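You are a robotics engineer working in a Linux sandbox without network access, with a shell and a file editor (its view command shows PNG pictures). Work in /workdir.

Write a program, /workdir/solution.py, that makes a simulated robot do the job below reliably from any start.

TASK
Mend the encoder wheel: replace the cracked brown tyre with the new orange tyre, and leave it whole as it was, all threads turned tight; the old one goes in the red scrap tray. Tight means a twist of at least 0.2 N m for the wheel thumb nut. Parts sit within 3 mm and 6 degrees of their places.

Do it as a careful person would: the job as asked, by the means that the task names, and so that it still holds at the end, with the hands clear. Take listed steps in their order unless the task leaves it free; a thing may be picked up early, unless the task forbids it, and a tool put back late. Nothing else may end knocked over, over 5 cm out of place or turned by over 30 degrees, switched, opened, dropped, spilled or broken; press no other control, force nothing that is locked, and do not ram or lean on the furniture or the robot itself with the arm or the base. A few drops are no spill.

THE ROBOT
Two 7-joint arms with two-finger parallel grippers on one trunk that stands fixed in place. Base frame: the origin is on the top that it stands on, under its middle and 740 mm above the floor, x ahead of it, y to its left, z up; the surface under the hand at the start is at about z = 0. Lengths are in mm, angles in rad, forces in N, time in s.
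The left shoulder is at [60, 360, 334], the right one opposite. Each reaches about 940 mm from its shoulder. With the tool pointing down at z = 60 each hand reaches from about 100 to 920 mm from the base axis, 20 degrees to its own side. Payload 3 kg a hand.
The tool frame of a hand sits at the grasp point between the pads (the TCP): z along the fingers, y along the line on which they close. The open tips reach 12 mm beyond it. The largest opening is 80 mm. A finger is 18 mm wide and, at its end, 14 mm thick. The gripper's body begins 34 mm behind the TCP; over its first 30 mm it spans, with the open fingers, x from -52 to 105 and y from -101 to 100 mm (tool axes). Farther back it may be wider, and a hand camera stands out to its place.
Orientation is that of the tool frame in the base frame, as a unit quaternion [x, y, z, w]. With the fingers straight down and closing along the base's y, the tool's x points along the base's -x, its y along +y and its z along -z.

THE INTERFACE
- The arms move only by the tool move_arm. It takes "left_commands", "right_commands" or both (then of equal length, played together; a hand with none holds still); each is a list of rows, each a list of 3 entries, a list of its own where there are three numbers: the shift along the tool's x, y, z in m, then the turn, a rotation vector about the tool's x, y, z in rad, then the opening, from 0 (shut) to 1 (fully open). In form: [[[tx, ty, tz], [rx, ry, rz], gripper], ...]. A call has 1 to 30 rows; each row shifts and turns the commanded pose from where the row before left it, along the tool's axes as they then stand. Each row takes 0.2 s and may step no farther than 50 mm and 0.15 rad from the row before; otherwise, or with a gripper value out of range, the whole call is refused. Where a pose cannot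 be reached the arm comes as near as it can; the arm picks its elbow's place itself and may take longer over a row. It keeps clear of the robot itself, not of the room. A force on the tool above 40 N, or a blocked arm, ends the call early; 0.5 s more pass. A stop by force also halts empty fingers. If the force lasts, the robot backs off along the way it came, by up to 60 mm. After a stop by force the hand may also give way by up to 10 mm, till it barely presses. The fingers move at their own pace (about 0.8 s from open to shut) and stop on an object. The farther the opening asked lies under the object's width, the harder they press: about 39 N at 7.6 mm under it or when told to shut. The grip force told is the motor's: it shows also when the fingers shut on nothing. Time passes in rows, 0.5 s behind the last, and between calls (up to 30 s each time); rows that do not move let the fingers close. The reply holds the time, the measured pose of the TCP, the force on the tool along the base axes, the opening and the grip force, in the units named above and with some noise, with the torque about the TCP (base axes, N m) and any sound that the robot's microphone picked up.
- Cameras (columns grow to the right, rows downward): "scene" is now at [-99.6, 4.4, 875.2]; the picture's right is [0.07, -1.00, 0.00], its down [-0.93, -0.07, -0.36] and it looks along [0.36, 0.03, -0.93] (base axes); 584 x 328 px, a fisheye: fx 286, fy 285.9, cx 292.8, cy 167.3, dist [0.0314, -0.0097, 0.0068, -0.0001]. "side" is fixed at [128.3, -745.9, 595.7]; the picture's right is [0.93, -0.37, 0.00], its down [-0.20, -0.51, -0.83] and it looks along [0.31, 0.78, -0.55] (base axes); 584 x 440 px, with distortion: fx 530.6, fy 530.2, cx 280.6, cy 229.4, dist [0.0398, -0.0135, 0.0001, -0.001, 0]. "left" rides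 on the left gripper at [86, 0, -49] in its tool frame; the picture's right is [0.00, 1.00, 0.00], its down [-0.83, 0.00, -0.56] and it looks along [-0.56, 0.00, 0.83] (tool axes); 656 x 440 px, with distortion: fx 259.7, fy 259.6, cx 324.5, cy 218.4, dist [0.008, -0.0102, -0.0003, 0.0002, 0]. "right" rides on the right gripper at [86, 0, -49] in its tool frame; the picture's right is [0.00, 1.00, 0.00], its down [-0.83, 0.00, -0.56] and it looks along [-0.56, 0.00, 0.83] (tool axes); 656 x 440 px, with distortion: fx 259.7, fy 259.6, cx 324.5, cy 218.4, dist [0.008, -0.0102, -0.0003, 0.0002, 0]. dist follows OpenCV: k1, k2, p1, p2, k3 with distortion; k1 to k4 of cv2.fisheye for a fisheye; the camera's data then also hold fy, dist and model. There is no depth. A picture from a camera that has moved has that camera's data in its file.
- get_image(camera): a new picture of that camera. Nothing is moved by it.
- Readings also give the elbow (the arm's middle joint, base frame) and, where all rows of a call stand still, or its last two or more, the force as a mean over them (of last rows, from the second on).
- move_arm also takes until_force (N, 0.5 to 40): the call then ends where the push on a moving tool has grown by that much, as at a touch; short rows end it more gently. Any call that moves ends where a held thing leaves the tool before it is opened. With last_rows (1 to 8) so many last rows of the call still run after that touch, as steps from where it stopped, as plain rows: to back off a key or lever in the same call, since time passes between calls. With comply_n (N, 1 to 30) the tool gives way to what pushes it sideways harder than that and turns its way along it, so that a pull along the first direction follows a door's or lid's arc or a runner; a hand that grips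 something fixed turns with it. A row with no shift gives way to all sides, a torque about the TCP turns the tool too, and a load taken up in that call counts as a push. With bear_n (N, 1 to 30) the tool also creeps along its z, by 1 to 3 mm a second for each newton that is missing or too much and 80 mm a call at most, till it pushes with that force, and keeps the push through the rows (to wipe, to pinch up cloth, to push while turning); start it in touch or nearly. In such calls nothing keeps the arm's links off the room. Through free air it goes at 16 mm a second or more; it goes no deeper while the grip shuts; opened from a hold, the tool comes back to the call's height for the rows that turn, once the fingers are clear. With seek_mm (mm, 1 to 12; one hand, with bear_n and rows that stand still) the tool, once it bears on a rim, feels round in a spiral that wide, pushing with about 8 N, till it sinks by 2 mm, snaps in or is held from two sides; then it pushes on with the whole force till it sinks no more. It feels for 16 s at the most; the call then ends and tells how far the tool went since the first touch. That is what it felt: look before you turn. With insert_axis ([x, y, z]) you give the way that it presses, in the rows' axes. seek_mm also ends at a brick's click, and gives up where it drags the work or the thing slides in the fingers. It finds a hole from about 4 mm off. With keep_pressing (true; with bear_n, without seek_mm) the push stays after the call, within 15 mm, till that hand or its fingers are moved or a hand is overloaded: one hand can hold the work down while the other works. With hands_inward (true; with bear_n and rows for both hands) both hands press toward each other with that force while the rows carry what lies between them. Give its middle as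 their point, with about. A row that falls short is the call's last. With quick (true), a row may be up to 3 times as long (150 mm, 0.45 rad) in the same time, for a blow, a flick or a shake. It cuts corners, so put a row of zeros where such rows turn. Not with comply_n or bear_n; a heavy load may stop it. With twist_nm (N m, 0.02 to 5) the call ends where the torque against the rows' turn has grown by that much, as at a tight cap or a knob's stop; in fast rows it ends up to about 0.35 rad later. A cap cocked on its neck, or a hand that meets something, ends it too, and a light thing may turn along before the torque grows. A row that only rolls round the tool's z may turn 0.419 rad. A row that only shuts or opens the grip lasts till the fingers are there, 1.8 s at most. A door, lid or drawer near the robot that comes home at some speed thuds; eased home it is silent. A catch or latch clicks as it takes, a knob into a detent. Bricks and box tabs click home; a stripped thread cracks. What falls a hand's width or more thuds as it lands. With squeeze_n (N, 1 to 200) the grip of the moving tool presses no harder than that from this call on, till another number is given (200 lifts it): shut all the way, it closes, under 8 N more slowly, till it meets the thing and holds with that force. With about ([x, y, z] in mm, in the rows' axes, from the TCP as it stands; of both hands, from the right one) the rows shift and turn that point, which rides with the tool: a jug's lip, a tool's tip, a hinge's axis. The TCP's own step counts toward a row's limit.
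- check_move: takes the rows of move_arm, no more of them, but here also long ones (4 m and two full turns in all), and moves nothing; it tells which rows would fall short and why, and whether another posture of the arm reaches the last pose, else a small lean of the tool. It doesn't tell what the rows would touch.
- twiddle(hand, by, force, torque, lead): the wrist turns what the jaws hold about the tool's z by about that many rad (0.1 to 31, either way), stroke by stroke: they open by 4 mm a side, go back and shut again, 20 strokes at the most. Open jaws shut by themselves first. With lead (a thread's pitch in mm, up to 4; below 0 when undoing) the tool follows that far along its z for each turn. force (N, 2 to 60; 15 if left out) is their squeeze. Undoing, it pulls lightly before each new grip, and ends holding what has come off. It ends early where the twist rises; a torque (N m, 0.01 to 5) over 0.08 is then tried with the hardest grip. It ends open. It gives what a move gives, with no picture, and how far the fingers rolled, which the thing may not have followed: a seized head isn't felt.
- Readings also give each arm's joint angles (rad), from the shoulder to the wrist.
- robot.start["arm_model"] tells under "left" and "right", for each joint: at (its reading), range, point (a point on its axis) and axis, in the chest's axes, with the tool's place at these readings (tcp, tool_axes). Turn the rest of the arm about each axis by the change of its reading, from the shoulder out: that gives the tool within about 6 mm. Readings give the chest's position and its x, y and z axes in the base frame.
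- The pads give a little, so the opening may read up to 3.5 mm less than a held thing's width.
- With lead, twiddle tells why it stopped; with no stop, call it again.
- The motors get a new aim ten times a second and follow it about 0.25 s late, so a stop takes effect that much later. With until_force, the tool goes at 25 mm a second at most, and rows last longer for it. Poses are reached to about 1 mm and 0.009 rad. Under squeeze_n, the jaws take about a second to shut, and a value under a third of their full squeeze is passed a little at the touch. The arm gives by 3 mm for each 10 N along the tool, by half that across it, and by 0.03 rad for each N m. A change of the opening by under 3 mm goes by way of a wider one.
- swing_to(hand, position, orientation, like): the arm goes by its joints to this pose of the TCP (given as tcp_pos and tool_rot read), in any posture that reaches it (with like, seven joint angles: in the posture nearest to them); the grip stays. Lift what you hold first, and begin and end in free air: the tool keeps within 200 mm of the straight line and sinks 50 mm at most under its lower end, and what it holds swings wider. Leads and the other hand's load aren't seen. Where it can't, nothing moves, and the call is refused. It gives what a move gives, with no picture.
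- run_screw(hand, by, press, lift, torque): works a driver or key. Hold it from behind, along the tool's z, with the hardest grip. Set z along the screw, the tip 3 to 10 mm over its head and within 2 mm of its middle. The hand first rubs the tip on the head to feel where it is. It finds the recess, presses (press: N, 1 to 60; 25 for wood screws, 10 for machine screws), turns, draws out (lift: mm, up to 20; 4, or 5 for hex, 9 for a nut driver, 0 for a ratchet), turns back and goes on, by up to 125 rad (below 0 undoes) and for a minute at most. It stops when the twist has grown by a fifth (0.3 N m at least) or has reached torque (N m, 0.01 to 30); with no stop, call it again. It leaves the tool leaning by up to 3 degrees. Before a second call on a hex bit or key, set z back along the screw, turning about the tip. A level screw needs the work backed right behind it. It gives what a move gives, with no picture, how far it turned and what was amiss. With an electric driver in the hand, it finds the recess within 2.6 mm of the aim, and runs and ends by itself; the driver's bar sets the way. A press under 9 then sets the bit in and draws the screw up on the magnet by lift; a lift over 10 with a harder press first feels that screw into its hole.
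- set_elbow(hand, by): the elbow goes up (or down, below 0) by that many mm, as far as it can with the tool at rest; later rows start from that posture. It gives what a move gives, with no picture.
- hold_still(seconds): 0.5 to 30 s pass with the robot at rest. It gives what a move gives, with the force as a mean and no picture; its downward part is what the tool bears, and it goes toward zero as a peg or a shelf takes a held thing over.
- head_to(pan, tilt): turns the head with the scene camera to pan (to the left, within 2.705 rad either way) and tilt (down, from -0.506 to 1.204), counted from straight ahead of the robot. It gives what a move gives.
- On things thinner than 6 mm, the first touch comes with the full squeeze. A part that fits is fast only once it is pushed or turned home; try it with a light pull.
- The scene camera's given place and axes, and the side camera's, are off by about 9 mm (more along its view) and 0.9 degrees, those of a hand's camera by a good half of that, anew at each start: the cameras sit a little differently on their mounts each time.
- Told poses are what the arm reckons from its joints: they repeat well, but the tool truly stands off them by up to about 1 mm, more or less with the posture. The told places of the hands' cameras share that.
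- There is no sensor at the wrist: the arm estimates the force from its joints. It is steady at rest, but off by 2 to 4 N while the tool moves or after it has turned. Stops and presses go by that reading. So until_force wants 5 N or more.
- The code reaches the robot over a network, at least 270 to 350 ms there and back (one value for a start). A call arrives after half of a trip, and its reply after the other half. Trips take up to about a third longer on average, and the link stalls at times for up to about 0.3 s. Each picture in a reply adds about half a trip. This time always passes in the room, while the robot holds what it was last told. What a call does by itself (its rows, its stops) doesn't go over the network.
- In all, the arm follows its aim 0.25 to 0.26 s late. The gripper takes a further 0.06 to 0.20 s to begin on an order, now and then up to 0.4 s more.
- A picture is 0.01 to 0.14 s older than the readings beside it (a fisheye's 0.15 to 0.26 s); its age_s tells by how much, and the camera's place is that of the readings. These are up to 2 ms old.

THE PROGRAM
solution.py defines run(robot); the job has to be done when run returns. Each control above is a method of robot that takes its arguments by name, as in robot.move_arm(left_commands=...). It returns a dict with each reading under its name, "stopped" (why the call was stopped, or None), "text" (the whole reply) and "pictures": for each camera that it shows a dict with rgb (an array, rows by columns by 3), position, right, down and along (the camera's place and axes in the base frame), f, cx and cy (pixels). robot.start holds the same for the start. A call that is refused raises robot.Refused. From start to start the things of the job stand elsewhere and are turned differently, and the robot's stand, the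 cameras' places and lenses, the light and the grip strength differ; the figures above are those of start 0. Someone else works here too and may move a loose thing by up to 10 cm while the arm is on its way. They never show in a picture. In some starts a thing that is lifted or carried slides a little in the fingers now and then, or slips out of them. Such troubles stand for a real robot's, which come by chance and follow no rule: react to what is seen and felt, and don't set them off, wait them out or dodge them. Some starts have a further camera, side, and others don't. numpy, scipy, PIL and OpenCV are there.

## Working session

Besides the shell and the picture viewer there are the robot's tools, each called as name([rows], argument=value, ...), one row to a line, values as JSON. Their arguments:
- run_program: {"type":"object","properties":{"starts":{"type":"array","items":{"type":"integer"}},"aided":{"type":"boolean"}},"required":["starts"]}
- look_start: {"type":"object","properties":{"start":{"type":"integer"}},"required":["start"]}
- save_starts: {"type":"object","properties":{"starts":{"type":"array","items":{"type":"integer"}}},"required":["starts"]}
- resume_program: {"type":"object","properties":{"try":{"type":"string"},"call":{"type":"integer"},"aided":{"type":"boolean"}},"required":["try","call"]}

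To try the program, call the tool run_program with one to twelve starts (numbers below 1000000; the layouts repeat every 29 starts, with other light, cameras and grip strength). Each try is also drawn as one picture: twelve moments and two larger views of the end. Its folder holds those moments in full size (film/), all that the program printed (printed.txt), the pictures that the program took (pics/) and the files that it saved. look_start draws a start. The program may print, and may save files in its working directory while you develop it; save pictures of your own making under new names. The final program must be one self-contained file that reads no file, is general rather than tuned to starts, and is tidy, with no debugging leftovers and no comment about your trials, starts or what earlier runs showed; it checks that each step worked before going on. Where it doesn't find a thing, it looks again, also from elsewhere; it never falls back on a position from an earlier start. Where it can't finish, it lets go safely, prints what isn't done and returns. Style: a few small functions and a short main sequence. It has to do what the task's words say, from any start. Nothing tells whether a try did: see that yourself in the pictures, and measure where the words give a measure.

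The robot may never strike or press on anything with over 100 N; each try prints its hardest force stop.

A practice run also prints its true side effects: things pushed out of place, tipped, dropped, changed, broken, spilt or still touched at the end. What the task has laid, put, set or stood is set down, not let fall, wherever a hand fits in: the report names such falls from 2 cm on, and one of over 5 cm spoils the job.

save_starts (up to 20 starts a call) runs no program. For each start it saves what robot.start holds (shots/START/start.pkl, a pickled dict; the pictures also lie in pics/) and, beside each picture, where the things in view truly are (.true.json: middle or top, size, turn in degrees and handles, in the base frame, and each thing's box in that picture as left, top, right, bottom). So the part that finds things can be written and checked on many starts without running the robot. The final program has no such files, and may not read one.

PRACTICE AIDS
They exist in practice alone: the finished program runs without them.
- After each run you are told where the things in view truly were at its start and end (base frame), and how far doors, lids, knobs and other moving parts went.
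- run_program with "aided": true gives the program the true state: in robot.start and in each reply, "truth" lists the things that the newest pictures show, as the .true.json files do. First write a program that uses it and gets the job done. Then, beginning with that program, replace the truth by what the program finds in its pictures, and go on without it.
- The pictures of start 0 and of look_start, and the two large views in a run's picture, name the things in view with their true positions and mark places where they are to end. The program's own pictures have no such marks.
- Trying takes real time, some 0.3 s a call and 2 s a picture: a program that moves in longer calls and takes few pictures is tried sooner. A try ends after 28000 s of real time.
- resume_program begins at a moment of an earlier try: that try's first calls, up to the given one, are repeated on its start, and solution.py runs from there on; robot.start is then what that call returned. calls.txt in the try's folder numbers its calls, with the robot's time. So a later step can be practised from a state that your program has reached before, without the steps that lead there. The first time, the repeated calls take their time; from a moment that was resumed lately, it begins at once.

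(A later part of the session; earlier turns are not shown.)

run_program(starts=[490,0,7,230,21,10], aided=true)

```text
start 490: the program ran to its end; ended at 1011 s after 583 calls; force stops 0; side effects: none; picture: runs/050_start490/film.png
truly, at the start (base frame, mm): new orange tyre middle [152.0, 264.0, 8.0], turned -99.0 degrees; blue side plate middle [170.0, 50.0, 91.0], turned -90.0 degrees; wheel thumb nut middle [170.0, 50.0, 105.0], turned -90.0 degrees; cracked brown tyre middle [170.0, 50.0, 76.0], turned -90.0 degrees; scrap top [220.0, -185.0, 4.0], turned -90.0 degrees; leaflet middle [483.0, 49.0, 133.0], turned -91.0 degrees; red scrap tray middle [220.0, -185.0, 14.0], turned -90.0 degrees; smooth black tyre middle [285.0, 250.0, 8.0], turned -90.0 degrees
truly, at the end (base frame, mm): new orange tyre middle [170.0, 50.0, 76.0], turned 158.0 degrees; blue side plate middle [170.0, 50.0, 91.0], turned -92.0 degrees; wheel thumb nut middle [170.0, 50.0, 105.0], turned -165.0 degrees; cracked brown tyre middle [219.0, -185.0, 12.0], turned -83.0 degrees; scrap top [220.0, -185.0, 4.0], turned -90.0 degrees
35 FOUND [167.  51. 107.] [0. 0. 1.] TRUE ([170.0, 50.0, 105.0], 0)
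137 FOUND [282. 123.  12.] [0. 0. 1.] TRUE ([285.0, 124.0, 8.0], 0)
139 FOUND [282. 123.  12.] [0. 0. 1.] TRUE ([285.0, 124.0, 8.0], 0)
164 STOOD [290. 132.  14.]
170 FOUND [280. 128.  13.] [0.39 0.92 0.  ] TRUE ([282.0, 126.0, 13.0], 90)
306 Trouble: the right hand has no way to [152. 260.  65.]
328 Trouble: the new tyre is held aslant
414 FOUND [282. 127.  13.] [0.39 0.92 0.  ] TRUE ([282.0, 126.0, 13.0], 90)
426 Trouble: the thumb nut is held aslant
445 FOUND [224. 182.  13.] [0. 0. 1.] TRUE ([224.0, 185.0, 8.0], 0)
559 FOUND [170.  49. 107.] [0. 0. 1.] TRUE ([170.0, 50.0, 105.0], 0)
583 The wheel has its new tyre, the nut is tight, and the old tyre is in the tray.

start 0: the program ran to its end; ended at 1381 s after 697 calls; force stops 0; side effects: none; picture: runs/050_start0/film.png
truly, at the start (base frame, mm): new orange tyre middle [249.0, 197.0, 8.0], turned 84.0 degrees; blue side plate middle [270.0, -50.0, 91.0], turned -90.0 degrees; wheel thumb nut middle [270.0, -50.0, 105.0], turned -90.0 degrees; cracked brown tyre middle [270.0, -50.0, 76.0], turned -90.0 degrees; scrap top [320.0, -285.0, 4.0], turned -90.0 degrees; leaflet middle [532.0, -114.0, 133.0], turned -84.0 degrees; red scrap tray middle [320.0, -285.0, 14.0], turned -90.0 degrees; smooth black tyre middle [385.0, 150.0, 8.0], turned -90.0 degrees; core tube middle [365.0, -565.0, 26.0], turned -90.0 degrees; core tube middle [361.0, -625.0, 26.0], turned -90.0 degrees; needle holder middle [295.0, -605.0, 14.0], turned -90.0 degrees
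truly, at the end (base frame, mm): new orange tyre middle [270.0, -50.0, 76.0], turned 82.0 degrees; blue side plate middle [271.0, -50.0, 91.0], turned -86.0 degrees; wheel thumb nut middle [270.0, -50.0, 105.0], turned -17.0 degrees; cracked brown tyre middle [318.0, -286.0, 12.0], turned -90.0 degrees; scrap top [320.0, -285.0, 4.0], turned -90.0 degrees
35 FOUND [269. -50. 107.] [0. 0. 1.] TRUE ([270.0, -50.0, 105.0], 0)
130 FOUND [269.  95.  11.] [0. 0. 1.] TRUE ([270.0, 95.0, 8.0], 0)
132 FOUND [269.  95.  11.] [0. 0. 1.] TRUE ([270.0, 95.0, 8.0], 0)
149 STOOD [280.  98.  13.]
155 FOUND [270.  97.  13.] [0.96 0.27 0.  ] TRUE ([269.0, 97.0, 14.0], 90)
167 Trouble: the side plate slipped out of the fingers
334 FOUND [270.  96.  13.] [0.96 0.28 0.  ] TRUE ([269.0, 97.0, 14.0], 90)
342 Trouble: the thumb nut has moved
347 FOUND [270.  98.  13.] [0.97 0.23 0.  ] TRUE ([269.0, 97.0, 14.0], 90)
359 Trouble: the thumb nut is held aslant
378 FOUND [ 326. -174.   11.] [0. 0. 1.] TRUE ([324.0, -175.0, 8.0], 0)
491 FOUND [274. -48. 108.] [0. 0. 1.] TRUE ([270.0, -50.0, 105.0], 0)
674 FOUND [272. -49. 106.] [0. 0. 1.] TRUE ([270.0, -50.0, 105.0], 0)
697 The wheel has its new tyre, the nut is tight, and the old tyre is in the tray.

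start 7: the program ran to its end; ended at 617 s after 361 calls; force stops 0; side effects: et tyre is still touched; picture: runs/050_start7/film.png
truly, at the start (base frame, mm): new orange tyre middle [138.0, 184.0, 8.0], turned -109.0 degrees; blue side plate middle [270.0, -50.0, 91.0], turned -90.0 degrees; wheel thumb nut middle [270.0, -50.0, 105.0], turned -90.0 degrees; cracked brown tyre middle [270.0, -50.0, 76.0], turned -90.0 degrees; scrap top [320.0, -285.0, 4.0], turned -90.0 degrees; leaflet middle [540.0, -28.0, 133.0], turned -86.0 degrees; smooth black tyre middle [385.0, 150.0, 8.0], turned -90.0 degrees; core tube middle [365.0, -565.0, 26.0], turned -90.0 degrees; plunger needle middle [295.0, -560.0, 29.0], turned -90.0 degrees; red scrap tray middle [320.0, -285.0, 14.0], turned -90.0 degrees; core tube middle [361.0, -625.0, 26.0], turned -90.0 degrees
truly, at the end (base frame, mm): new orange tyre middle [139.0, 183.0, 125.0], turned -109.0 degrees; blue side plate middle [338.0, 77.0, 7.0], turned -60.0 degrees; wheel thumb nut middle [267.0, 96.0, 14.0], turned 135.0 degrees; cracked brown tyre middle [319.0, -285.0, 12.0], turned -90.0 degrees; scrap top [320.0, -285.0, 4.0], turned -90.0 degrees; leaflet middle [540.0, -28.0, 133.0], turned -86.0 degrees
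37 FOUND [269. -51. 107.] [0. 0. 1.] TRUE ([270.0, -50.0, 105.0], 0)
130 FOUND [269.  94.  11.] [0. 0. 1.] TRUE ([270.0, 95.0, 8.0], 0)
132 FOUND [268.  94.  11.] [0. 0. 1.] TRUE ([270.0, 95.0, 8.0], 0)
158 STOOD [277. 101.  14.]
178 FOUND [268.  96.  13.] [0.71 0.71 0.  ] TRUE ([267.0, 96.0, 14.0], 90)
301 Trouble: the right hand did not get to [139. 183. 150.]: out of reach
304 Trouble: the right hand did not get to [139. 183. 150.]: out of reach
307 Trouble: the right hand did not get to [139. 183. 150.]: out of reach
310 Trouble: the right hand did not get to [139. 183. 150.]: out of reach
313 Trouble: the right hand did not get to [139. 183. 150.]: out of reach
316 Trouble: the right hand did not get to [139. 183. 150.]: out of reach
319 Trouble: the right hand did not get to [139. 183. 150.]: out of reach
322 Trouble: the right hand did not get to [139. 183. 150.]: out of reach
325 Trouble: the right hand did not get to [139. 183. 150.]: out of reach
328 Trouble: the right hand did not get to [139. 183. 150.]: out of reach
331 Trouble: the right hand did not get to [139. 183. 150.]: out of reach
334 Trouble: the right hand did not get to [139. 183. 150.]: out of reach
337 Trouble: the right hand did not get to [139. 183. 150.]: out of reach
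340 Trouble: the right hand did not get to [139. 183. 150.]: out of reach
343 Trouble: the right hand did not get to [139. 183. 150.]: out of reach
346 Trouble: the right hand did not get to [139. 183. 150.]: out of reach
349 Trouble: the right hand did not get to [139. 183. 150.]: out of reach
352 Trouble: the right hand did not get to [139. 183. 150.]: out of reach
355 Trouble: the right hand did not get to [139. 183. 150.]: out of reach
358 Trouble: the right hand did not get to [139. 183. 150.]: out of reach
358 Stopped: too many troubles with the new tyre. Not done: put on the new tyre; put back the side plate; screw the thumb nut tight; see that the old tyre is still in the tray; move the hands clear

start 230: the program ran to its end; ended at 842 s after 440 calls; force stops 1, the hardest at 47 N; side effects: none; picture: runs/050_start230/film.png
truly, at the start (base frame, mm): new orange tyre middle [292.0, 269.0, 8.0], turned -3.0 degrees; blue side plate middle [270.0, 50.0, 91.0], turned -90.0 degrees; wheel thumb nut middle [270.0, 50.0, 105.0], turned -90.0 degrees; cracked brown tyre middle [270.0, 50.0, 76.0], turned -90.0 degrees; scrap top [320.0, -185.0, 4.0], turned -90.0 degrees; leaflet middle [572.0, 92.0, 133.0], turned -87.0 degrees; red scrap tray middle [320.0, -185.0, 14.0], turned -90.0 degrees; smooth black tyre middle [385.0, 250.0, 8.0], turned -90.0 degrees
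truly, at the end (base frame, mm): new orange tyre middle [269.0, 50.0, 76.0], turned -94.0 degrees; blue side plate middle [270.0, 50.0, 91.0], turned -88.0 degrees; wheel thumb nut middle [270.0, 50.0, 105.0], turned -64.0 degrees; cracked brown tyre middle [318.0, -185.0, 12.0], turned -88.0 degrees; scrap top [320.0, -185.0, 4.0], turned -90.0 degrees
36 FOUND [269.  50. 107.] [0. 0. 1.] TRUE ([270.0, 50.0, 105.0], 0)
143 FOUND [224. -83.  11.] [0. 0. 1.] TRUE ([226.0, -83.0, 8.0], 0)
145 FOUND [224. -83.  11.] [0. 0. 1.] TRUE ([226.0, -83.0, 8.0], 0)
158 HARNESS the right hand did not get to [220. -76.  33.]: stopped in row 5 (right hand): the force on the tool passed its limit at 47 N (the readings are from after the stop); the commanded pose is now the measured one
181 FOUND [320. 187.  11.] [0. 0. 1.] TRUE ([321.0, 187.0, 8.0], 0)
308 FOUND [320. 187.  11.] [0. 0. 1.] TRUE ([321.0, 187.0, 8.0], 0)
428 FOUND [269.  50. 106.] [0. 0. 1.] TRUE ([270.0, 50.0, 105.0], 0)
440 The wheel has its new tyre, the nut is tight, and the old tyre is in the tray.

start 21: the program ran to its end; ended at 1016 s after 540 calls; force stops 0; side effects: none; picture: runs/050_start21/film.png
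truly, at the start (base frame, mm): new orange tyre middle [218.0, 201.0, 8.0], turned 46.0 degrees; blue side plate middle [270.0, 50.0, 91.0], turned -90.0 degrees; wheel thumb nut middle [270.0, 50.0, 105.0], turned -90.0 degrees; cracked brown tyre middle [270.0, 50.0, 76.0], turned -90.0 degrees; scrap top [320.0, -185.0, 4.0], turned -90.0 degrees; leaflet middle [534.0, 15.0, 133.0], turned -91.0 degrees; red scrap tray middle [320.0, -185.0, 14.0], turned -90.0 degrees; smooth black tyre middle [385.0, 250.0, 8.0], turned -90.0 degrees; core tube middle [365.0, -465.0, 26.0], turned -90.0 degrees
truly, at the end (base frame, mm): new orange tyre middle [270.0, 51.0, 76.0], turned 58.0 degrees; blue side plate middle [269.0, 50.0, 91.0], turned 162.0 degrees; wheel thumb nut middle [270.0, 50.0, 105.0], turned -131.0 degrees; cracked brown tyre middle [319.0, -185.0, 12.0], turned -90.0 degrees; scrap top [320.0, -185.0, 4.0], turned -90.0 degrees
34 FOUND [269.  49. 107.] [0. 0. 1.] TRUE ([270.0, 50.0, 105.0], 0)
133 FOUND [314. 189.  12.] [0. 0. 1.] TRUE ([316.0, 190.0, 8.0], 0)
135 FOUND [314. 189.  12.] [0. 0. 1.] TRUE ([316.0, 190.0, 8.0], 0)
159 STOOD [308. 194.  14.]
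168 FOUND [319. 193.  13.] [-1.   -0.02  0.  ] TRUE ([318.0, 194.0, 14.0], 90)
297 FOUND [314. 193.  13.] [1.   0.01 0.  ] TRUE ([318.0, 194.0, 14.0], 90)
309 Trouble: the thumb nut is held aslant
335 FOUND [318. 189.  14.] [ 0.  0. -1.] TRUE ([317.0, 193.0, 8.0], 180)
409 FOUND [317. 187.  12.] [0. 0. 1.] TRUE ([316.0, 190.0, 8.0], 0)
528 FOUND [271.  48. 107.] [0. 0. 1.] TRUE ([270.0, 50.0, 105.0], 0)
540 The wheel has its new tyre, the nut is tight, and the old tyre is in the tray.

start 10: the program ran to its end; ended at 1667 s after 682 calls; force stops 0; side effects: none; picture: runs/050_start10/film.png
truly, at the start (base frame, mm): new orange tyre middle [188.0, -20.0, 8.0], turned 154.0 degrees; blue side plate middle [270.0, 0.0, 91.0], turned -90.0 degrees; wheel thumb nut middle [270.0, 0.0, 105.0], turned -90.0 degrees; cracked brown tyre middle [270.0, 0.0, 76.0], turned -90.0 degrees; scrap top [320.0, -235.0, 4.0], turned -90.0 degrees; leaflet middle [576.0, 88.0, 133.0], turned -91.0 degrees; smooth black tyre middle [385.0, 200.0, 8.0], turned -90.0 degrees; red scrap tray middle [320.0, -235.0, 14.0], turned -90.0 degrees; core tube middle [365.0, -515.0, 26.0], turned -90.0 degrees
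truly, at the end (base frame, mm): new orange tyre middle [270.0, 0.0, 76.0], turned 153.0 degrees; blue side plate middle [270.0, 0.0, 91.0], turned -24.0 degrees; wheel thumb nut middle [270.0, 0.0, 105.0], turned 147.0 degrees; cracked brown tyre middle [319.0, -238.0, 12.0], turned -91.0 degrees; scrap top [320.0, -236.0, 4.0], turned -90.0 degrees
33 FOUND [269.  -1. 106.] [0. 0. 1.] TRUE ([270.0, 0.0, 105.0], 0)
125 FOUND [290. 142.  11.] [0. 0. 1.] TRUE ([292.0, 143.0, 8.0], 0)
127 FOUND [290. 142.  11.] [0. 0. 1.] TRUE ([292.0, 143.0, 8.0], 0)
146 STOOD [301. 136.  13.]
168 FOUND [292. 141.  13.] [ 0.86 -0.52  0.  ] TRUE ([292.0, 142.0, 14.0], 90)
270 Trouble: the side plate has moved
311 FOUND [292. 141.  13.] [ 0.87 -0.49  0.  ] TRUE ([292.0, 142.0, 14.0], 90)
319 Trouble: the thumb nut has moved
501 FOUND [292. 141.  13.] [ 0.86 -0.51  0.  ] TRUE ([292.0, 142.0, 14.0], 90)
509 Trouble: the thumb nut has moved
514 FOUND [294. 147.  13.] [ 0.81 -0.58  0.  ] TRUE ([292.0, 142.0, 14.0], 90)
526 Trouble: the thumb nut is held aslant
554 FOUND [ 218. -136.   11.] [0. 0. 1.] TRUE ([220.0, -136.0, 8.0], 0)
667 FOUND [269.  -0. 106.] [0. 0. 1.] TRUE ([270.0, 0.0, 105.0], 0)
682 The wheel has its new tyre, the nut is tight, and the old tyre is in the tray.
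```

```bash
cd /workdir; ls; wc -l src/*; cat src/2_hands.py
```

```text
dev
log.txt
old
pics
runs
shots
solution.py
src
start0
  446 src/1_vision.py
  307 src/2_hands.py
  401 src/3_job.py
 1154 total


# ---------------------------------------------------------------- the hands

TRAVEL_HEIGHT = 150.0
REACH = (310.0, 780.0)
WRIST_MIDDLE = -0.785
LIGHT, HARD = 20, 200


class Trouble(Exception):
    """A step did not work out."""


def pointing_down(yaw, pitch=0.0):
    return Rotation.from_euler("yz", (np.pi + pitch, yaw))


def heading(turn):
    x, y, _ = turn.apply(LEFT)
    return np.arctan2(-x, y)


def wrapped(angle):
    return (angle + np.pi) % (2 * np.pi) - np.pi


def raised(pose, by):
    return Frame(pose.origin + by * UP, pose.turn)


def at_height(pose, height):
    return raised(pose, height - pose.origin[2])


def difference(a, b):
    """How far two poses are apart; a turn counts as the way of a point 60 mm out."""
    return np.linalg.norm(a.origin - b.origin) + 60 * (a.turn.inv() * b.turn).magnitude()


class Hand:
    """One arm with its gripper and camera. load is (part, its lie in the tool's frame) or None."""

    def __init__(self, robot, side):
        self.robot, self.side = robot, side
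        self.sign = 1 if side == "left" else -1
        self.shoulder = np.array([60.0, 360.0 * self.sign, 0.0])
        self.gate = Frame(np.array([300.0, 620.0 * self.sign, 480.0]), pointing_down(0))
        self.berth = Frame(np.array([-210.0, 780.0 * self.sign, 480.0]), pointing_down(1.4 * self.sign))
        self.mount, self.load, self.opening = None, None, 80.0
        self.backdrop = np.empty((0, 3))
        self.read(robot.start)

    def read(self, reply):
        self.pose = Frame(np.array(reply[f"{self.side}_tcp_pos"]), Rotation.from_quat(reply[f"{self.side}_tool_rot"]))
        self.width, self.joints = reply[f"{self.side}_gripper_width"], reply[f"{self.side}_joint angles"]
        if self.load and self.width < 8:
            name, self.load = self.load[0].name, None
            raise Trouble(f"the {name} slipped out of the fingers")
        return reply.get("stopped")

    def look(self):
        reply = self.robot.get_image(camera=self.side)
        return View(reply["pictures"][self.side], np.zeros(6) if self.mount is None else self.mount)

    def polar(self, point):
        x, y, z = point - self.shoulder
        return np.array([np.hypot(x, y), np.arctan2(y, x), z])

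    def margin(self, point):
        """How far a point lies inside the ring that this hand reaches from above."""
        distance = apart(point, self.shoulder)
        return np.minimum(distance - REACH[0], REACH[1] - distance)

    def strain(self, pose):
        """Zero for a pose that the arm takes with ease, more the nearer it comes to its limits."""
        wrist = pose.origin - 210 * pose.turn.apply(UP)
        roll = wrapped(self.sign * (heading(pose.turn) - self.polar(wrist)[1]) - WRIST_MIDDLE)
        return 100 * max(abs(roll) - 2.4, 0) + max(-self.margin(wrist), 0)

    def rows(self, poses, step, turn_step=0.13):
        """Rows through these poses: round the shoulder, not bulging toward the wall, the wrist within its range."""
        rows, wrist = [], self.joints[6] - WRIST_MIDDLE
        for start, goal in zip([self.pose, *poses], poses):
            way = self.polar(goal.origin) - self.polar(start.origin)
            wind = wrapped(wrist + self.sign * (heading(goal.turn) - heading(start.turn) - way[1])) - wrist
            wrist, spin = wrist + wind, self.sign * wind + way[1]
            lean = ((yawed(spin) * start.turn).inv() * goal.turn).as_rotvec()
            length, angle = np.linalg.norm(goal.origin - start.origin), abs(spin) + np.linalg.norm(lean)
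            t = np.linspace(0, 1, int(max(length / step, angle / turn_step)) + 2)[:, None]
            radius, bearing, height = (self.polar(start.origin) + t * way).T
            x, y = radius * np.cos(bearing), radius * np.sin(bearing)
            farthest = np.maximum(np.linspace(x[0], x[-1], len(t)), REACH[0] + 40)
            points = np.column_stack([np.minimum(x, farthest), y, height])
            turns = Rotation.from_rotvec(t * spin * UP) * start.turn * Rotation.from_rotvec(t * lean)
            shifts = turns[:-1].inv().apply(np.diff(points, axis=0)) / 1000
            rolls = (turns[:-1].inv() * turns[1:]).as_rotvec()
            rows += [[shift.tolist(), roll.tolist(), self.opening / 80] for shift, roll in zip(shifts, rolls)]
        return rows

    def play(self, rows, **options):
        """Play rows; returns why they were stopped, or None."""
        for first in range(0, len(rows), 30):
            stopped = self.read(self.robot.move_arm(**{f"{self.side}_commands": rows[first:first + 30]}, **options))
            if stopped:
                return stopped
        return None

    def go(self, goal, step=25.0):
        """Move through free air and make sure of arriving."""
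        for _ in range(3):
            stopped = self.play(self.rows([goal], step))
            if stopped or difference(goal, self.pose) < 2.5:
                break
        if stopped or difference(goal, self.pose) > 6:
            raise Trouble(f"the {self.side} hand did not get to {goal.origin.round()}: {stopped or 'out of reach'}")

    def feel(self, goal, step, force=7):
        """Move slowly till the tool touches something; returns how many mm were left along the tool."""
        self.play(self.rows([goal], step), until_force=force)
        return abs((goal.origin - self.pose.origin) @ goal.turn.apply(UP))

    def route(self, goal):
        """Poses that lead up, across and down to a goal, clear of the backdrop and the robot; or None."""
        passed = apart(self.backdrop[:, None], np.linspace(self.pose.origin, goal.origin, 15)).min(axis=1) < 135
        height = max(TRAVEL_HEIGHT, goal.origin[2], self.pose.origin[2], *self.backdrop[passed, 2] + 40)
        up, over = at_height(self.pose, height), at_height(goal, height)
        for via in (up, Frame(over.origin, up.turn), Frame(up.origin, over.turn)):
            rows = self.rows([up, via, over, goal], 120, 0.6)
            if "fall short" not in self.robot.check_move(**{f"{self.side}_commands": rows})["text"]:
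                return [up, via, over, goal]
        return None

    def travel(self, goal):
        if difference(goal, self.pose) < 4:
            return
        route = self.route(goal)
        if not route:
            raise Trouble(f"the {self.side} hand has no way to {goal.origin.round()}")
        for pose in route:
            if difference(pose, self.pose) > 4:
                self.go(pose)

    def rise(self):
        if self.pose.origin[2] < TRAVEL_HEIGHT - 3:
            self.go(at_height(self.pose, TRAVEL_HEIGHT), step=12 if self.load else 30)

    def wound_up(self):
        return max(abs(self.joints[2]), abs(self.joints[4])) > 1.2

    def unwind(self):
        """Swing to the arm's plain posture, high above the bench."""
        self.play(self.rows([at_height(self.pose, max(self.pose.origin[2], 380))], 25))
        place = self.shoulder + yawed(-0.7 * self.sign).apply([360, 0, 460])
        self.read(self.robot.swing_to(hand=self.side, position=place.tolist(), like=[0.7, -0.7, 0, 2.3, 0, 1.5, 0.7],
                                      orientation=pointing_down(0).as_quat().tolist()))

    def parked(self):
        return difference(self.berth, self.pose) < 20

    def park(self):
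        if not self.parked():
            if not self.route(self.gate):
                self.unwind()
            self.travel(self.gate)
            self.go(self.berth, step=40)

    def come_in(self):
        """Leave the berth. A wound-up arm swings wide, so it first comes close to the trunk, where there is room."""
        if self.parked():
            self.go(self.gate, step=40)
            if self.wound_up():
                self.play(self.rows([Frame(np.array([250.0, 50.0 * self.sign, 380.0]), pointing_down(0))], 25))
            self.unwind()

    def jaws(self, opening, squeeze=HARD):
        self.opening, self.load = min(opening, 80.0), None
        self.play([[[0, 0, 0], [0, 0, 0], self.opening / 80]], squeeze_n=squeeze)

    def clasp(self, part, squeeze=HARD):
        self.jaws(0, squeeze)
        if all(abs(self.width - 2 * drum[0]) > 4 for drum in part.drums):
            raise Trouble(f"the fingers did not close round the {part.name}")

    def note_load(self, part, lie):
        back = self.pose.turn.inv()
        self.load = part, Lie(back.apply(lie.centre - self.pose.origin), back.apply(lie.axis))

    def let_go(self):
        """Take the push off what the hand has set down, open, and draw back."""
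        self.go(raised(self.pose, 0.7))
        self.jaws(self.width + 10)
        self.go(raised(self.pose, 35), step=10)

    def roll(self, angle, step, lead=0.0, **options):
        """Turn about the fingers' axis, clockwise from behind, following a thread; returns why it stopped, or None."""
        count = int(abs(angle) / step) + 1
        row = [[0, 0, lead / 1000 * angle / count / (2 * np.pi)], [0, 0, angle / count], self.opening / 80]
        return self.play([row] * count, **options)


# ---------------------------------------------------------------- choosing poses

def column(x, y, radius, top, bottom=0):
    """Points that fill an upright cylinder."""
    rings = product(np.arange(radius, 0, -25), np.linspace(0, 2 * np.pi, 32), np.arange(top, bottom, -20))
    return np.array([(x + r * np.cos(angle), y + r * np.sin(angle), z) for r, angle, z in rings])


ROBOT_BODY = np.vstack([column(0, 0, 55, 400), column(-10, 360, 90, 60), column(-10, -360, 90, 60)]
                       + [column(60, y, *size) for y in (360, -360) for size in ((90, 260), (120, 400, 260))])
WHEEL_BODY = np.vstack([column(0, 0, 28, 88), column(0, 0, 14, 112), column(50, 0, 12, 82),
                        column(0, 34, 14, 34), column(0, -34, 14, 34), grid(8 * UP, 45, 75, 7.5).reshape(-1, 3)])
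TRAY_RIM = np.array([point for point in grid(TRAY_SIZE[2] * UP, *TRAY_SIZE[:2] / 2, 10).reshape(-1, 3)
                     if np.any(np.abs(point[:2]) > TRAY_SIZE[:2] / 2 - 1)])
YAWS = np.radians(np.arange(-180, 180, 15))


def backdrop(view, wheel):
    """Points that fill what stands behind the wheel: broad things count as steep and tall."""
    tall = (broad(view, BENCH) & (BENCH[..., 0] > wheel.origin[0] + 100))[::8, ::8]
    heights = 3 * 8 * CELL * np.cumsum(tall, axis=0) * tall
    return np.vstack([BENCH[::8, ::8][heights > z] + z * UP for z in range(20, 300, 45)])


def clutter(view, wheel, centre, spare):
    """Points on top of the low things round a place, but for a radius to spare."""
    tower = cv2.convexHull(view.project(placed(wheel, WHEEL_BODY)).astype(np.int32))
    others = cv2.fillConvexPoly(cv2.blur(1 - view.masks["mat"], (5, 5)), tower, 0)
    points = grid(centre * FLAT + 12 * UP, 140, 140, 5)
    tops = points + np.where(view.shows("red", points) > 0.5, TRAY_SIZE[2] - 12, 4)[..., None] * UP
    return tops[(sample(others, view.project(points)) > 0.6) & (apart(points, centre) > spare)]


def clearance(pose, opening, points):
    """Least gap between the hand at a pose and these points; below zero they overlap."""
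    gap = opening / 2
    boxes = np.array([((-9, gap, -34), (9, gap + 17, 12)), ((-10, gap, -34), (10, gap + 26, -8)),
                      ((-52, -101, -110), (52, 101, -34)), ((0, -35, -110), (110, 35, -48)),
                      ((-55, -55, -300), (55, 55, -110))])
    local = pose.turn.inv().apply(points[apart(points, pose.origin) < 300] - pose.origin)[:, None]
    local[..., 1] = np.abs(local[..., 1])
    return np.maximum(boxes[:, 0] - local, local - boxes[:, 1]).max(axis=-1).min(initial=99)


def best_pose(hand, choices, opening, points):
    """Of (cost, pose) choices, a cheap one that is clear of the points and that the arm can get to."""
    def badness(choice):
        gap = clearance(choice[1], opening, points)
        return choice[0] + hand.strain(choice[1]) - min(gap, 20) - 3 * min(gap, 4)

    for _, pose in sorted(choices, key=badness)[:60]:
        if hand.route(pose):
            return pose
    raise Trouble(f"the {hand.side} hand finds no clear way")


def vantage(hand, place, height, yaw, points):
    """A pose from which the hand's camera sees a place."""
    choices = [(0.15 * np.hypot(*back) + 6 * abs(extra),
                Frame(place * FLAT + yawed(yaw + extra).apply([*back, height]), pointing_down(yaw + extra)))
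               for back in product((0, -50, -100, -150), (-100, -50, 0, 50, 100)) for extra in YAWS[::3]]
    return best_pose(hand, choices, 80, points)


def grip_pose(part, lie, turn):
    """The fingers take an upright part by its top drum, any other by its widest, and stay off the bench."""
    (_, bottom, top), height = (part.drums[-1], part.grip) if tilt(lie) < 0.7 else (max(part.drums), 3.0)
    tips = -turn.apply([(9, 0, 12), (-9, 0, 12)])[:, 2].min()
    point = lie.centre + (bottom + top) / 2 * lie.axis
    return at_height(Frame(point, turn), max(point[2] + height - 12, 1.2) + tips)


def grip_choices(part, lie, yaw):
    """(cost, pose) of grips across the part, the cheaper the straighter they hold it."""
    for extra, pitch in product(YAWS, (0, -0.3, -0.48, -0.6, 0.45, 0.7, 0.9)):
        turn = pointing_down(yaw + extra, pitch)
        _, askew, along = turn.inv().apply(lie.axis)
        effort = 4 * abs(extra) + 15 * bool(pitch) + 15 * abs(pitch)
        yield effort + 100 * abs(askew) + 70 * along, grip_pose(part, lie, turn)


def slant(hand):
    """The pitch of the tool at which its load is upright."""
    x, _, z = hand.load[1].axis
    return np.arctan2(x, -z)


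def carrying_pose(hand, centre, yaw):
    """The pose that holds the load as flat as the hand can, with its middle at a point."""
    pitch = np.clip(wrapped(2 * slant(hand) - 0.3) / 2 + 0.15, -0.5, 0.9)
    turn = pointing_down(yaw, pitch if abs(pitch) > 0.04 else 0.0)
    return Frame(centre - turn.apply(hand.load[1].centre), turn)


def free_spots(view, hands, wheel, tyre):
    """(cost, place) of roomy spots on the mat, in easy reach and off the way to a tyre that lies beside the robot."""
    points = grid(wheel.origin, 200, 260, CELL)
    room = CELL * ndimage.distance_transform_edt(ndimage.uniform_filter(view.shows("mat", points), 5) > 0.55)
    distance = apart(points, wheel.origin)
    margins = [wheel.origin[0] + 50 - points[..., 0], 3 * (290 - np.abs(points[..., 1])), apart(points, UP) - 190,
               *(hand.margin(points) for hand in hands)]
    if apart(ROBOT_BODY, tyre).min() < 30:
        margins.append(2 * (apart(points, tyre) - 170))
    scores = np.minimum(room, 65) - 0.15 * np.abs(distance - 135) + 0.3 * np.minimum(margins, 0).sum(axis=0)
    scores[room < 30] = -np.inf
    return [(-spot[2], spot * FLAT) for spot in peaks(scores, np.dstack([points[..., :2], scores]), -60)[:4]]
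```

```bash
cd /workdir; cat src/3_job.py
```

```text
# ---------------------------------------------------------------- the steps

STROKE, NEAR_SEAT, TWIST_LIMIT = 3.8, 2.0, 1.2
SLANT_LIMIT = 0.35
MEETING = np.array([400.0, 0.0, 480.0])


def lie_in_hand(hand):
    """(how the held part lies, the view that shows it). Parts may slide; aslant, the nut mirrors too much to tell."""
    (part, known), (origin, turn), view = hand.load, hand.pose, hand.look()
    guess = Lie(origin + turn.apply(known.centre * (1, 0, 1)), turn.apply(unit(known.axis * (1, 0, 1))))
    if part is NUT and abs(known.axis[0]) > 0.6:
        return guess, view
    (near, quality), (far, rival) = (
        fit_part(view, part, guess, turn.apply(np.diag([slide, 1.5, slide])), turn.apply([(0.08, 0, 0), (0, swing, 0)]))
        for slide, swing in ((3, 0.12), (10, 0.6)))
    lie = guess if max(quality, rival) < 0.6 * part.least else far if rival > 1.15 * quality else near
    hand.note_load(part, lie)
    return lie, view


def facing_inward(hand, pose, back=0.0):
    """A pose from above, swung about the meeting point till the tool points at the other hand."""
    swing = Rotation.from_rotvec(-hand.sign * np.pi / 2 * AHEAD)
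    return Frame(MEETING + swing.apply(raised(pose, back).origin - MEETING), swing * pose.turn)


def hand_over(giver, taker):
    """Pass a part that is held upside down to the other hand, which then holds it upright."""
    part = giver.load[0]
    lie_in_hand(giver)
    offer = carrying_pose(giver, MEETING, -giver.sign * 0.75 * np.pi)
    grip = grip_pose(part, Lie(MEETING, UP), pointing_down(-taker.sign * 0.25 * np.pi))
    giver.unwind()
    giver.travel(facing_inward(giver, offer))
    taker.jaws(55)
    taker.travel(taker.gate)
    taker.travel(facing_inward(taker, grip, back=70))
    taker.feel(facing_inward(taker, grip), step=4)
    taker.clasp(part)
    taker.note_load(part, Lie(MEETING, taker.sign * LEFT))
    giver.jaws(80)
    giver.go(facing_inward(giver, offer, back=70), step=10)


class Job:
    """What is known of the bench, and the steps that work on it."""

    def __init__(self, robot):
        self.robot = robot
        self.hands = [Hand(robot, "right"), Hand(robot, "left")]
        self.hand = self.hands[0]
        self.wheel = self.tray = self.fixtures = None
        self.scene_error = np.zeros(3)
        self.places = {}
        self.troubles = 0
        self.tight = False

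    # ------------------------------------------------------------ getting to know the bench

    def park_hands(self):
        for hand in self.hands:
            hand.park()

    def scene_views(self):
        """Views of the whole bench, with the hands out of the way."""
        self.park_hands()
        for pan in (0.0, 0.6, -0.6):
            self.robot.head_to(pan=pan, tilt=1.2)
            self.robot.hold_still(seconds=0.5)
            yield View(self.robot.get_image(camera="scene")["pictures"]["scene"], np.zeros(6))

    def survey(self):
        for view in self.scene_views():
            rough, tray, tyres = find_wheel(view), find_tray(view), sightings(view, NEW_TYRE)
            if rough and tray and tyres:
                break
        else:
            raise Trouble("the wheel, the tray and the new tyre are not all in sight")
        self.wheel = rough
        self.hands.sort(key=lambda hand: -hand.margin(np.array([rough.origin, tyres[0]])).min())
        self.use()
        self.scene_error = rough.origin - self.wheel.origin
        self.tray = Frame(tray.origin - self.scene_error, tray.turn)
        self.places = {part: self.seat(part).centre for part in (NUT, PLATE, OLD_TYRE)}
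        self.places[NEW_TYRE] = tyres[0] - self.scene_error
        for hand in self.hands:
            hand.backdrop = backdrop(view, rough) - self.scene_error
        self.fixtures = np.vstack([ROBOT_BODY, self.hand.backdrop, placed(self.wheel, WHEEL_BODY)])

    def seat(self, part, gap=0.0):
        return Lie(self.wheel.origin + (part.seat + gap) * UP, UP)

    def over_wheel(self, height, yaw=0.0, aside=0 * UP):
        return Frame(self.wheel.origin + height * UP + aside, self.wheel.turn * pointing_down(yaw))

    def other_hand(self):
        return self.hands[self.hand is self.hands[0]]

    def use(self, *points):
        """Bring in the hand that is loaded, or else best reaches the wheel and these points; park the other."""
        def merit(hand):
            return bool(hand.load), min(*hand.margin(np.array([self.wheel.origin, *points])), -5)

        self.hand = hand = max(self.hands, key=merit)
        self.other_hand().park()
        hand.come_in()
        if hand.mount is None:
            self.calibrate(hand)
        return hand

    def calibrate(self, hand):
        """Measure the wheel's place and the mount of the hand's camera from several sides."""
        outward = unit(self.wheel.origin - hand.shoulder) * max(15 - hand.margin(self.wheel.origin), 0)
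        hand.travel(self.over_wheel(250, 0, outward + 30 * AHEAD))
        views = [hand.look()]
        if not self.places:
            self.wheel = find_wheel(views[0]) or self.wheel
        for height, yaw, ahead in ((230, 2.4, 30), (150, 3.0, 0), (170, 0.7, 30), (190, 0, 50), (140, 0, 0)):
            hand.go(self.over_wheel(height, -hand.sign * yaw, outward + ahead * AHEAD))
            views.append(hand.look())
        result = fit_mount(views, self.wheel, with_nut=not self.places)
        if not result:
            raise Trouble("the bolts of the wheel's base are not seen")
        hand.mount, self.wheel = result

    # ------------------------------------------------------------ finding loose things

    def in_the_open(self, places):
        """Those of the places that are not within the robot, the backdrop or the wheel's housing."""
        return [place for place in places if 30 < (distance := apart(place, self.wheel.origin)) < 500
                and (distance < 110 or np.linalg.norm(self.fixtures - place, axis=1).min() > 14)]

    def lookouts(self, place, spot):
        """(place, height, yaw) from which to look for a thing, likeliest first; spot finds it in a scene view."""
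        yaw = wrapped(1.9 * self.troubles)
        yield from ((place, TRAVEL_HEIGHT, yaw), (place, 230.0, yaw), (place, 230.0, yaw + np.pi))
        for view in self.scene_views():
            places = self.in_the_open(seen - self.scene_error for seen in spot(view))
            yield from product(places[:3], [TRAVEL_HEIGHT], [yaw])
        yield from product(self.wheel.origin + np.outer((0, 200, -200), LEFT), [180.0], (0.0, 2.1, -2.1))

    def look_at(self, place, height, yaw):
        hand = self.use(place)
        hand.rise()
        if hand.wound_up() and not hand.load:
            hand.unwind()
        hand.travel(vantage(hand, place, height, yaw, self.fixtures))
        return hand.look()

    def close_in(self, part, place, height, yaw):
        """Look for the part from here and follow it up: (how it lies, a view from close above that shows it)."""
        for _ in range(3):
            view = self.look_at(place, height, yaw)
            places = [self.seat(part, 8).centre, place, *self.in_the_open(sightings(view, part))[:5]]
            lie = lie_among(view, part, sorted(places, key=lambda other: np.linalg.norm(other - place)))
            if not lie:
                break
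            if apart(lie.centre, place) < 30 and height == TRAVEL_HEIGHT:
                self.places[part] = lie.centre
                return lie, view
            place, height = lie.centre, TRAVEL_HEIGHT
        raise Trouble(f"the {part.name} is not seen from here")

    def find(self, part):
        for lookout in self.lookouts(self.places[part], lambda view: sightings(view, part)):
            with suppress(Trouble):
                return self.close_in(part, *lookout)
        raise Trouble(f"the {part.name} is nowhere to be seen")

    def locate_tray(self):
        for lookout in self.lookouts(self.tray.origin, lambda view: (find_tray(view) or ())[:1]):
            tray = find_tray(self.look_at(*lookout))
            if tray:
                self.tray = tray
                return
        raise Trouble("the tray is nowhere to be seen")

    # ------------------------------------------------------------ taking and putting

    def obstacles(self, view, place, spare=0.0):
        return np.vstack([self.fixtures, placed(self.tray, TRAY_RIM), clutter(view, self.wheel, place, spare)])

    def pick_up(self, part, lie, view):
        hand = self.use(lie.centre, self.tray.origin) if part is OLD_TYRE else self.hand
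        radius, on_stud = max(part.drums)[0], apart(lie.centre, self.wheel.origin) < 6 and tilt(lie) < 0.3
        opening, turn = min(2 * radius + 18, 80), self.over_wheel(0).turn
        if not on_stud:
            choices = grip_choices(part, lie, heading(hand.pose.turn))
            turn = best_pose(hand, choices, opening, self.obstacles(view, lie.centre, radius + 12)).turn
        hand.jaws(opening)
        hand.travel(raised(grip_pose(part, lie, turn), 45))
        for height in (22, 0):
            lie = lie_near(hand.look(), part, lie)
            if not lie:
                raise Trouble(f"the {part.name} has moved")
            if self.seated(part, lie):
                lie = self.seat(part)
            if hand.feel(raised(grip_pose(part, lie, turn), height), step=4) > 6:
                raise Trouble(f"the fingers did not get down to the {part.name}")
        if part is NUT and on_stud:
            lie = self.unscrew()
        else:
            hand.clasp(part)
        hand.note_load(part, lie)
        hand.go(raised(hand.pose, 20), step=4)
        hand.rise()

    def set_down(self, spots, yaws, around):
        """Lower the load onto the best of these (cost, place) spots till it touches, and let go."""
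        hand, part = self.hand, self.hand.load[0]
        choices = [(cost + 4 * abs(yaw), carrying_pose(hand, spot + 8 * UP, yaw))
                   for (cost, spot), yaw in product(spots, yaws)]
        pose = best_pose(hand, choices, hand.width + 10, around)
        spot, yaw = placed(pose, hand.load[1].centre) - 8 * UP, heading(pose.turn)
        hand.travel(raised(pose, 45))
        lie_in_hand(hand)
        axis = carrying_pose(hand, spot, yaw).turn.apply(hand.load[1].axis)
        self.places[part] = spot + underside(part, axis) * UP
        pose = carrying_pose(hand, self.places[part], yaw)
        hand.feel(raised(pose, 8), step=5)
        if hand.feel(raised(pose, -4), step=1) > 14:
            raise Trouble(f"something is in the way of the {part.name}")
        hand.let_go()

    def put_aside(self):
        for height, yaw in ((TRAVEL_HEIGHT, 0.0), (250.0, np.pi)):
            view = self.look_at(self.wheel.origin, height, yaw)
            spots = free_spots(view, self.hands, self.wheel, self.places[NEW_TYRE])
            if spots:
                untried = spots[self.troubles // 2 % len(spots):]
                return self.set_down(untried, YAWS, self.obstacles(view, untried[0][1]))
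        raise Trouble("there is no free spot on the mat")

    def scrap(self):
        self.locate_tray()
        spots = [(1.2 * abs(x), placed(self.tray, [x, 0, 4])) for x in (0, -12, 12)]
        self.set_down(spots, wrapped(heading(self.tray.turn) + np.array([0, np.pi])), self.fixtures)

    def line_up(self, height, offset):
        """Steer the load's middle over the wheel's axis, by pictures that show both."""
        hand = self.hand
        for _ in range(5):
            lie, view = lie_in_hand(hand)
            if abs(slant(hand)) > SLANT_LIMIT + 0.05:
                raise Trouble(f"the {hand.load[0].name} has turned in the fingers")
            aim = wheel_in(view, self.wheel) * FLAT + height * UP + offset
            if apart(lie.centre, aim) < 0.55 and abs(lie.centre[2] - height) < 1.5 and tilt(lie) < 0.08:
                return
            hand.go(carrying_pose(hand, aim, heading(self.wheel.turn)), step=4)

    def put_on(self):
        """Lower the load over the hub or stud till it sits, and let go."""
        hand, part = self.hand, self.hand.load[0]
        rest = self.seat(part, THREAD_LENGTH if part is NUT else 0).centre
        hand.travel(self.over_wheel(TRAVEL_HEIGHT))
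        for offset in np.array([0 * UP, 0 * UP, AHEAD, -AHEAD, LEFT, -LEFT, 2 * AHEAD, -2 * AHEAD]):
            self.line_up(part.entry + underside(part, UP) + 3, offset)
            start = hand.pose
            depth = (placed(start, hand.load[1].centre) - rest)[2]
            if hand.feel(raised(start, -depth - 3), step=1) < 5:
                self.places[part] = rest
                return hand.let_go()
            hand.go(start, step=4)
        raise Trouble(f"the {part.name} does not go on")

    # ------------------------------------------------------------ the thumb nut

    def nut_gap(self):
        """How far the nut stands above its seat."""
        lie, _ = fit_part(self.hand.look(), NUT, self.seat(NUT, 7), np.diag([1.0, 1.0, 10]), crowd=20)
        return lie.centre[2] - NUT.seat

    def wind_back(self, direction):
        """Open, wind the wrist back for a stroke and set the fingers round the nut; returns its gap."""
        hand = self.hand
        hand.jaws(42)
        hand.roll(hand.sign * (hand.joints[6] - WRIST_MIDDLE) - direction * STROKE / 2, 0.4)
        gap = self.nut_gap()
        hand.go(grip_pose(NUT, self.seat(NUT, max(gap, 0)), pointing_down(heading(hand.pose.turn))))
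        return gap

    def unscrew(self):
        """Turn the nut back till a light pull brings it off the stud; returns how it then lies."""
        hand, self.tight = self.hand, False
        for _ in range(25):
            gap = self.wind_back(-1)
            hand.clasp(NUT, HARD if gap < NEAR_SEAT else LIGHT)
            hand.roll(-STROKE, 0.2, THREAD_PITCH, twist_nm=TWIST_LIMIT)
            if gap > THREAD_LENGTH - 1.5:
                hand.clasp(NUT)
                start = hand.pose
                lifted = hand.feel(raised(start, 8), step=1.5, force=12) < 1.5
                if lifted and (gap := self.nut_gap()) > THREAD_LENGTH + 3:
                    return self.seat(NUT, gap)
                hand.feel(start, step=1.5, force=15)
        raise Trouble("the thumb nut does not come off")

    def run_down(self):
        """Spin the nut with a light grip till it is seen near its seat, and on by more than that gap."""
        hand, owed = self.hand, 2 * np.pi * (NEAR_SEAT / THREAD_PITCH + 0.75)
        for _ in range(30):
            gap, start = self.wind_back(1), hand.joints[6]
            hand.clasp(NUT, LIGHT)
            hand.roll(STROKE, 0.2, THREAD_PITCH, twist_nm=TWIST_LIMIT)
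            owed -= abs(hand.joints[6] - start) if gap < NEAR_SEAT else 0
            if owed < 0:
                return
        raise Trouble("the thumb nut does not run down the stud")

    def tighten(self):
        """Turn the nut till the hardest grip slips round it; then test that it bears more than the twist asked."""
        for twist in (TWIST_LIMIT, 1.5 * TIGHT):
            gap = self.wind_back(1)
            self.hand.clasp(NUT)
            stopped = self.hand.roll(STROKE / 2, 0.12, twist_nm=twist)
        return gap < NEAR_SEAT and "torque" in (stopped or "")

    def screw_on(self):
        self.put_on()
        self.run_down()
        self.tight = any(self.tighten() for _ in range(4))
        if not self.tight:
            raise Trouble("the thumb nut does not come tight")

    # ------------------------------------------------------------ bringing a part to its place

    def off_wheel(self, part, lie):
        return lie.centre[2] < 45

    def in_tray(self, part, lie):
        if not self.off_wheel(part, lie):
            return False
        self.locate_tray()
        inside = np.abs(self.tray.turn.inv().apply(lie.centre - self.tray.origin))[:2] < TRAY_SIZE[:2] / 2 - 22
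        return inside.all() and tilt(lie) < 0.35

    def seated(self, part, lie):
        return np.linalg.norm(lie.centre - self.seat(part).centre) < 4.5 and tilt(lie) < np.radians(6)

    def fastened(self, part, lie):
        return self.tight and self.seated(part, lie)

    def free_hands(self):
        """Put down whatever is still held, open the fingers and draw them back."""
        for hand in self.hands:
            if not hand.load and hand.opening < 40:
                hand.jaws(max(hand.width + 14, 42))
        if any(hand.load for hand in self.hands):
            self.put_aside()
        self.hand.rise()

    def bring(self, part, put, arrived):
        """Carry a part till it is seen to have arrived. After a trouble it is laid down, found and taken anew."""
        self.troubles = 0
        for _ in range(20):
            try:
                self.free_hands()
                lie, view = self.find(part)
                if arrived(part, lie):
                    return
                self.pick_up(part, lie, view)
                if abs(slant(self.hand)) < SLANT_LIMIT:
                    put()
                elif abs(slant(self.hand)) > np.pi - 0.5:
                    hand_over(self.hand, self.other_hand())
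                else:
                    raise Trouble(f"the {part.name} is held aslant")
            except (Trouble, self.robot.Refused) as trouble:
                print(f"Trouble: {trouble}")
                self.troubles += 1
                if self.hand.width < 8:
                    below = at_height(self.hand.pose, 12).origin
                    self.places[part] = below if self.in_the_open([below]) else self.seat(part).centre
        raise Trouble(f"too many troubles with the {part.name}")


def run(robot):
    job = Job(robot)
    steps = [
        ("find the things", job.survey),
        ("unscrew the thumb nut", lambda: job.bring(NUT, job.put_aside, job.off_wheel)),
        ("take off the side plate", lambda: job.bring(PLATE, job.put_aside, job.off_wheel)),
        ("put the old tyre in the tray", lambda: job.bring(OLD_TYRE, job.scrap, job.in_tray)),
        ("put on the new tyre", lambda: job.bring(NEW_TYRE, job.put_on, job.seated)),
        ("put back the side plate", lambda: job.bring(PLATE, job.put_on, job.seated)),
        ("screw the thumb nut tight", lambda: job.bring(NUT, job.screw_on, job.fastened)),
        ("see that the old tyre is still in the tray", lambda: job.bring(OLD_TYRE, job.scrap, job.in_tray)),
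        ("move the hands clear", job.park_hands),
    ]
    for done, (_, step) in enumerate(steps):
        try:
            step()
        except (Trouble, robot.Refused) as trouble:
            print(f"Stopped: {trouble}. Not done: " + "; ".join(name for name, _ in steps[done:]))
            with suppress(Trouble, robot.Refused):
                job.free_hands()
            return
    print("The wheel has its new tyre, the nut is tight, and the old tyre is in the tray.")
```

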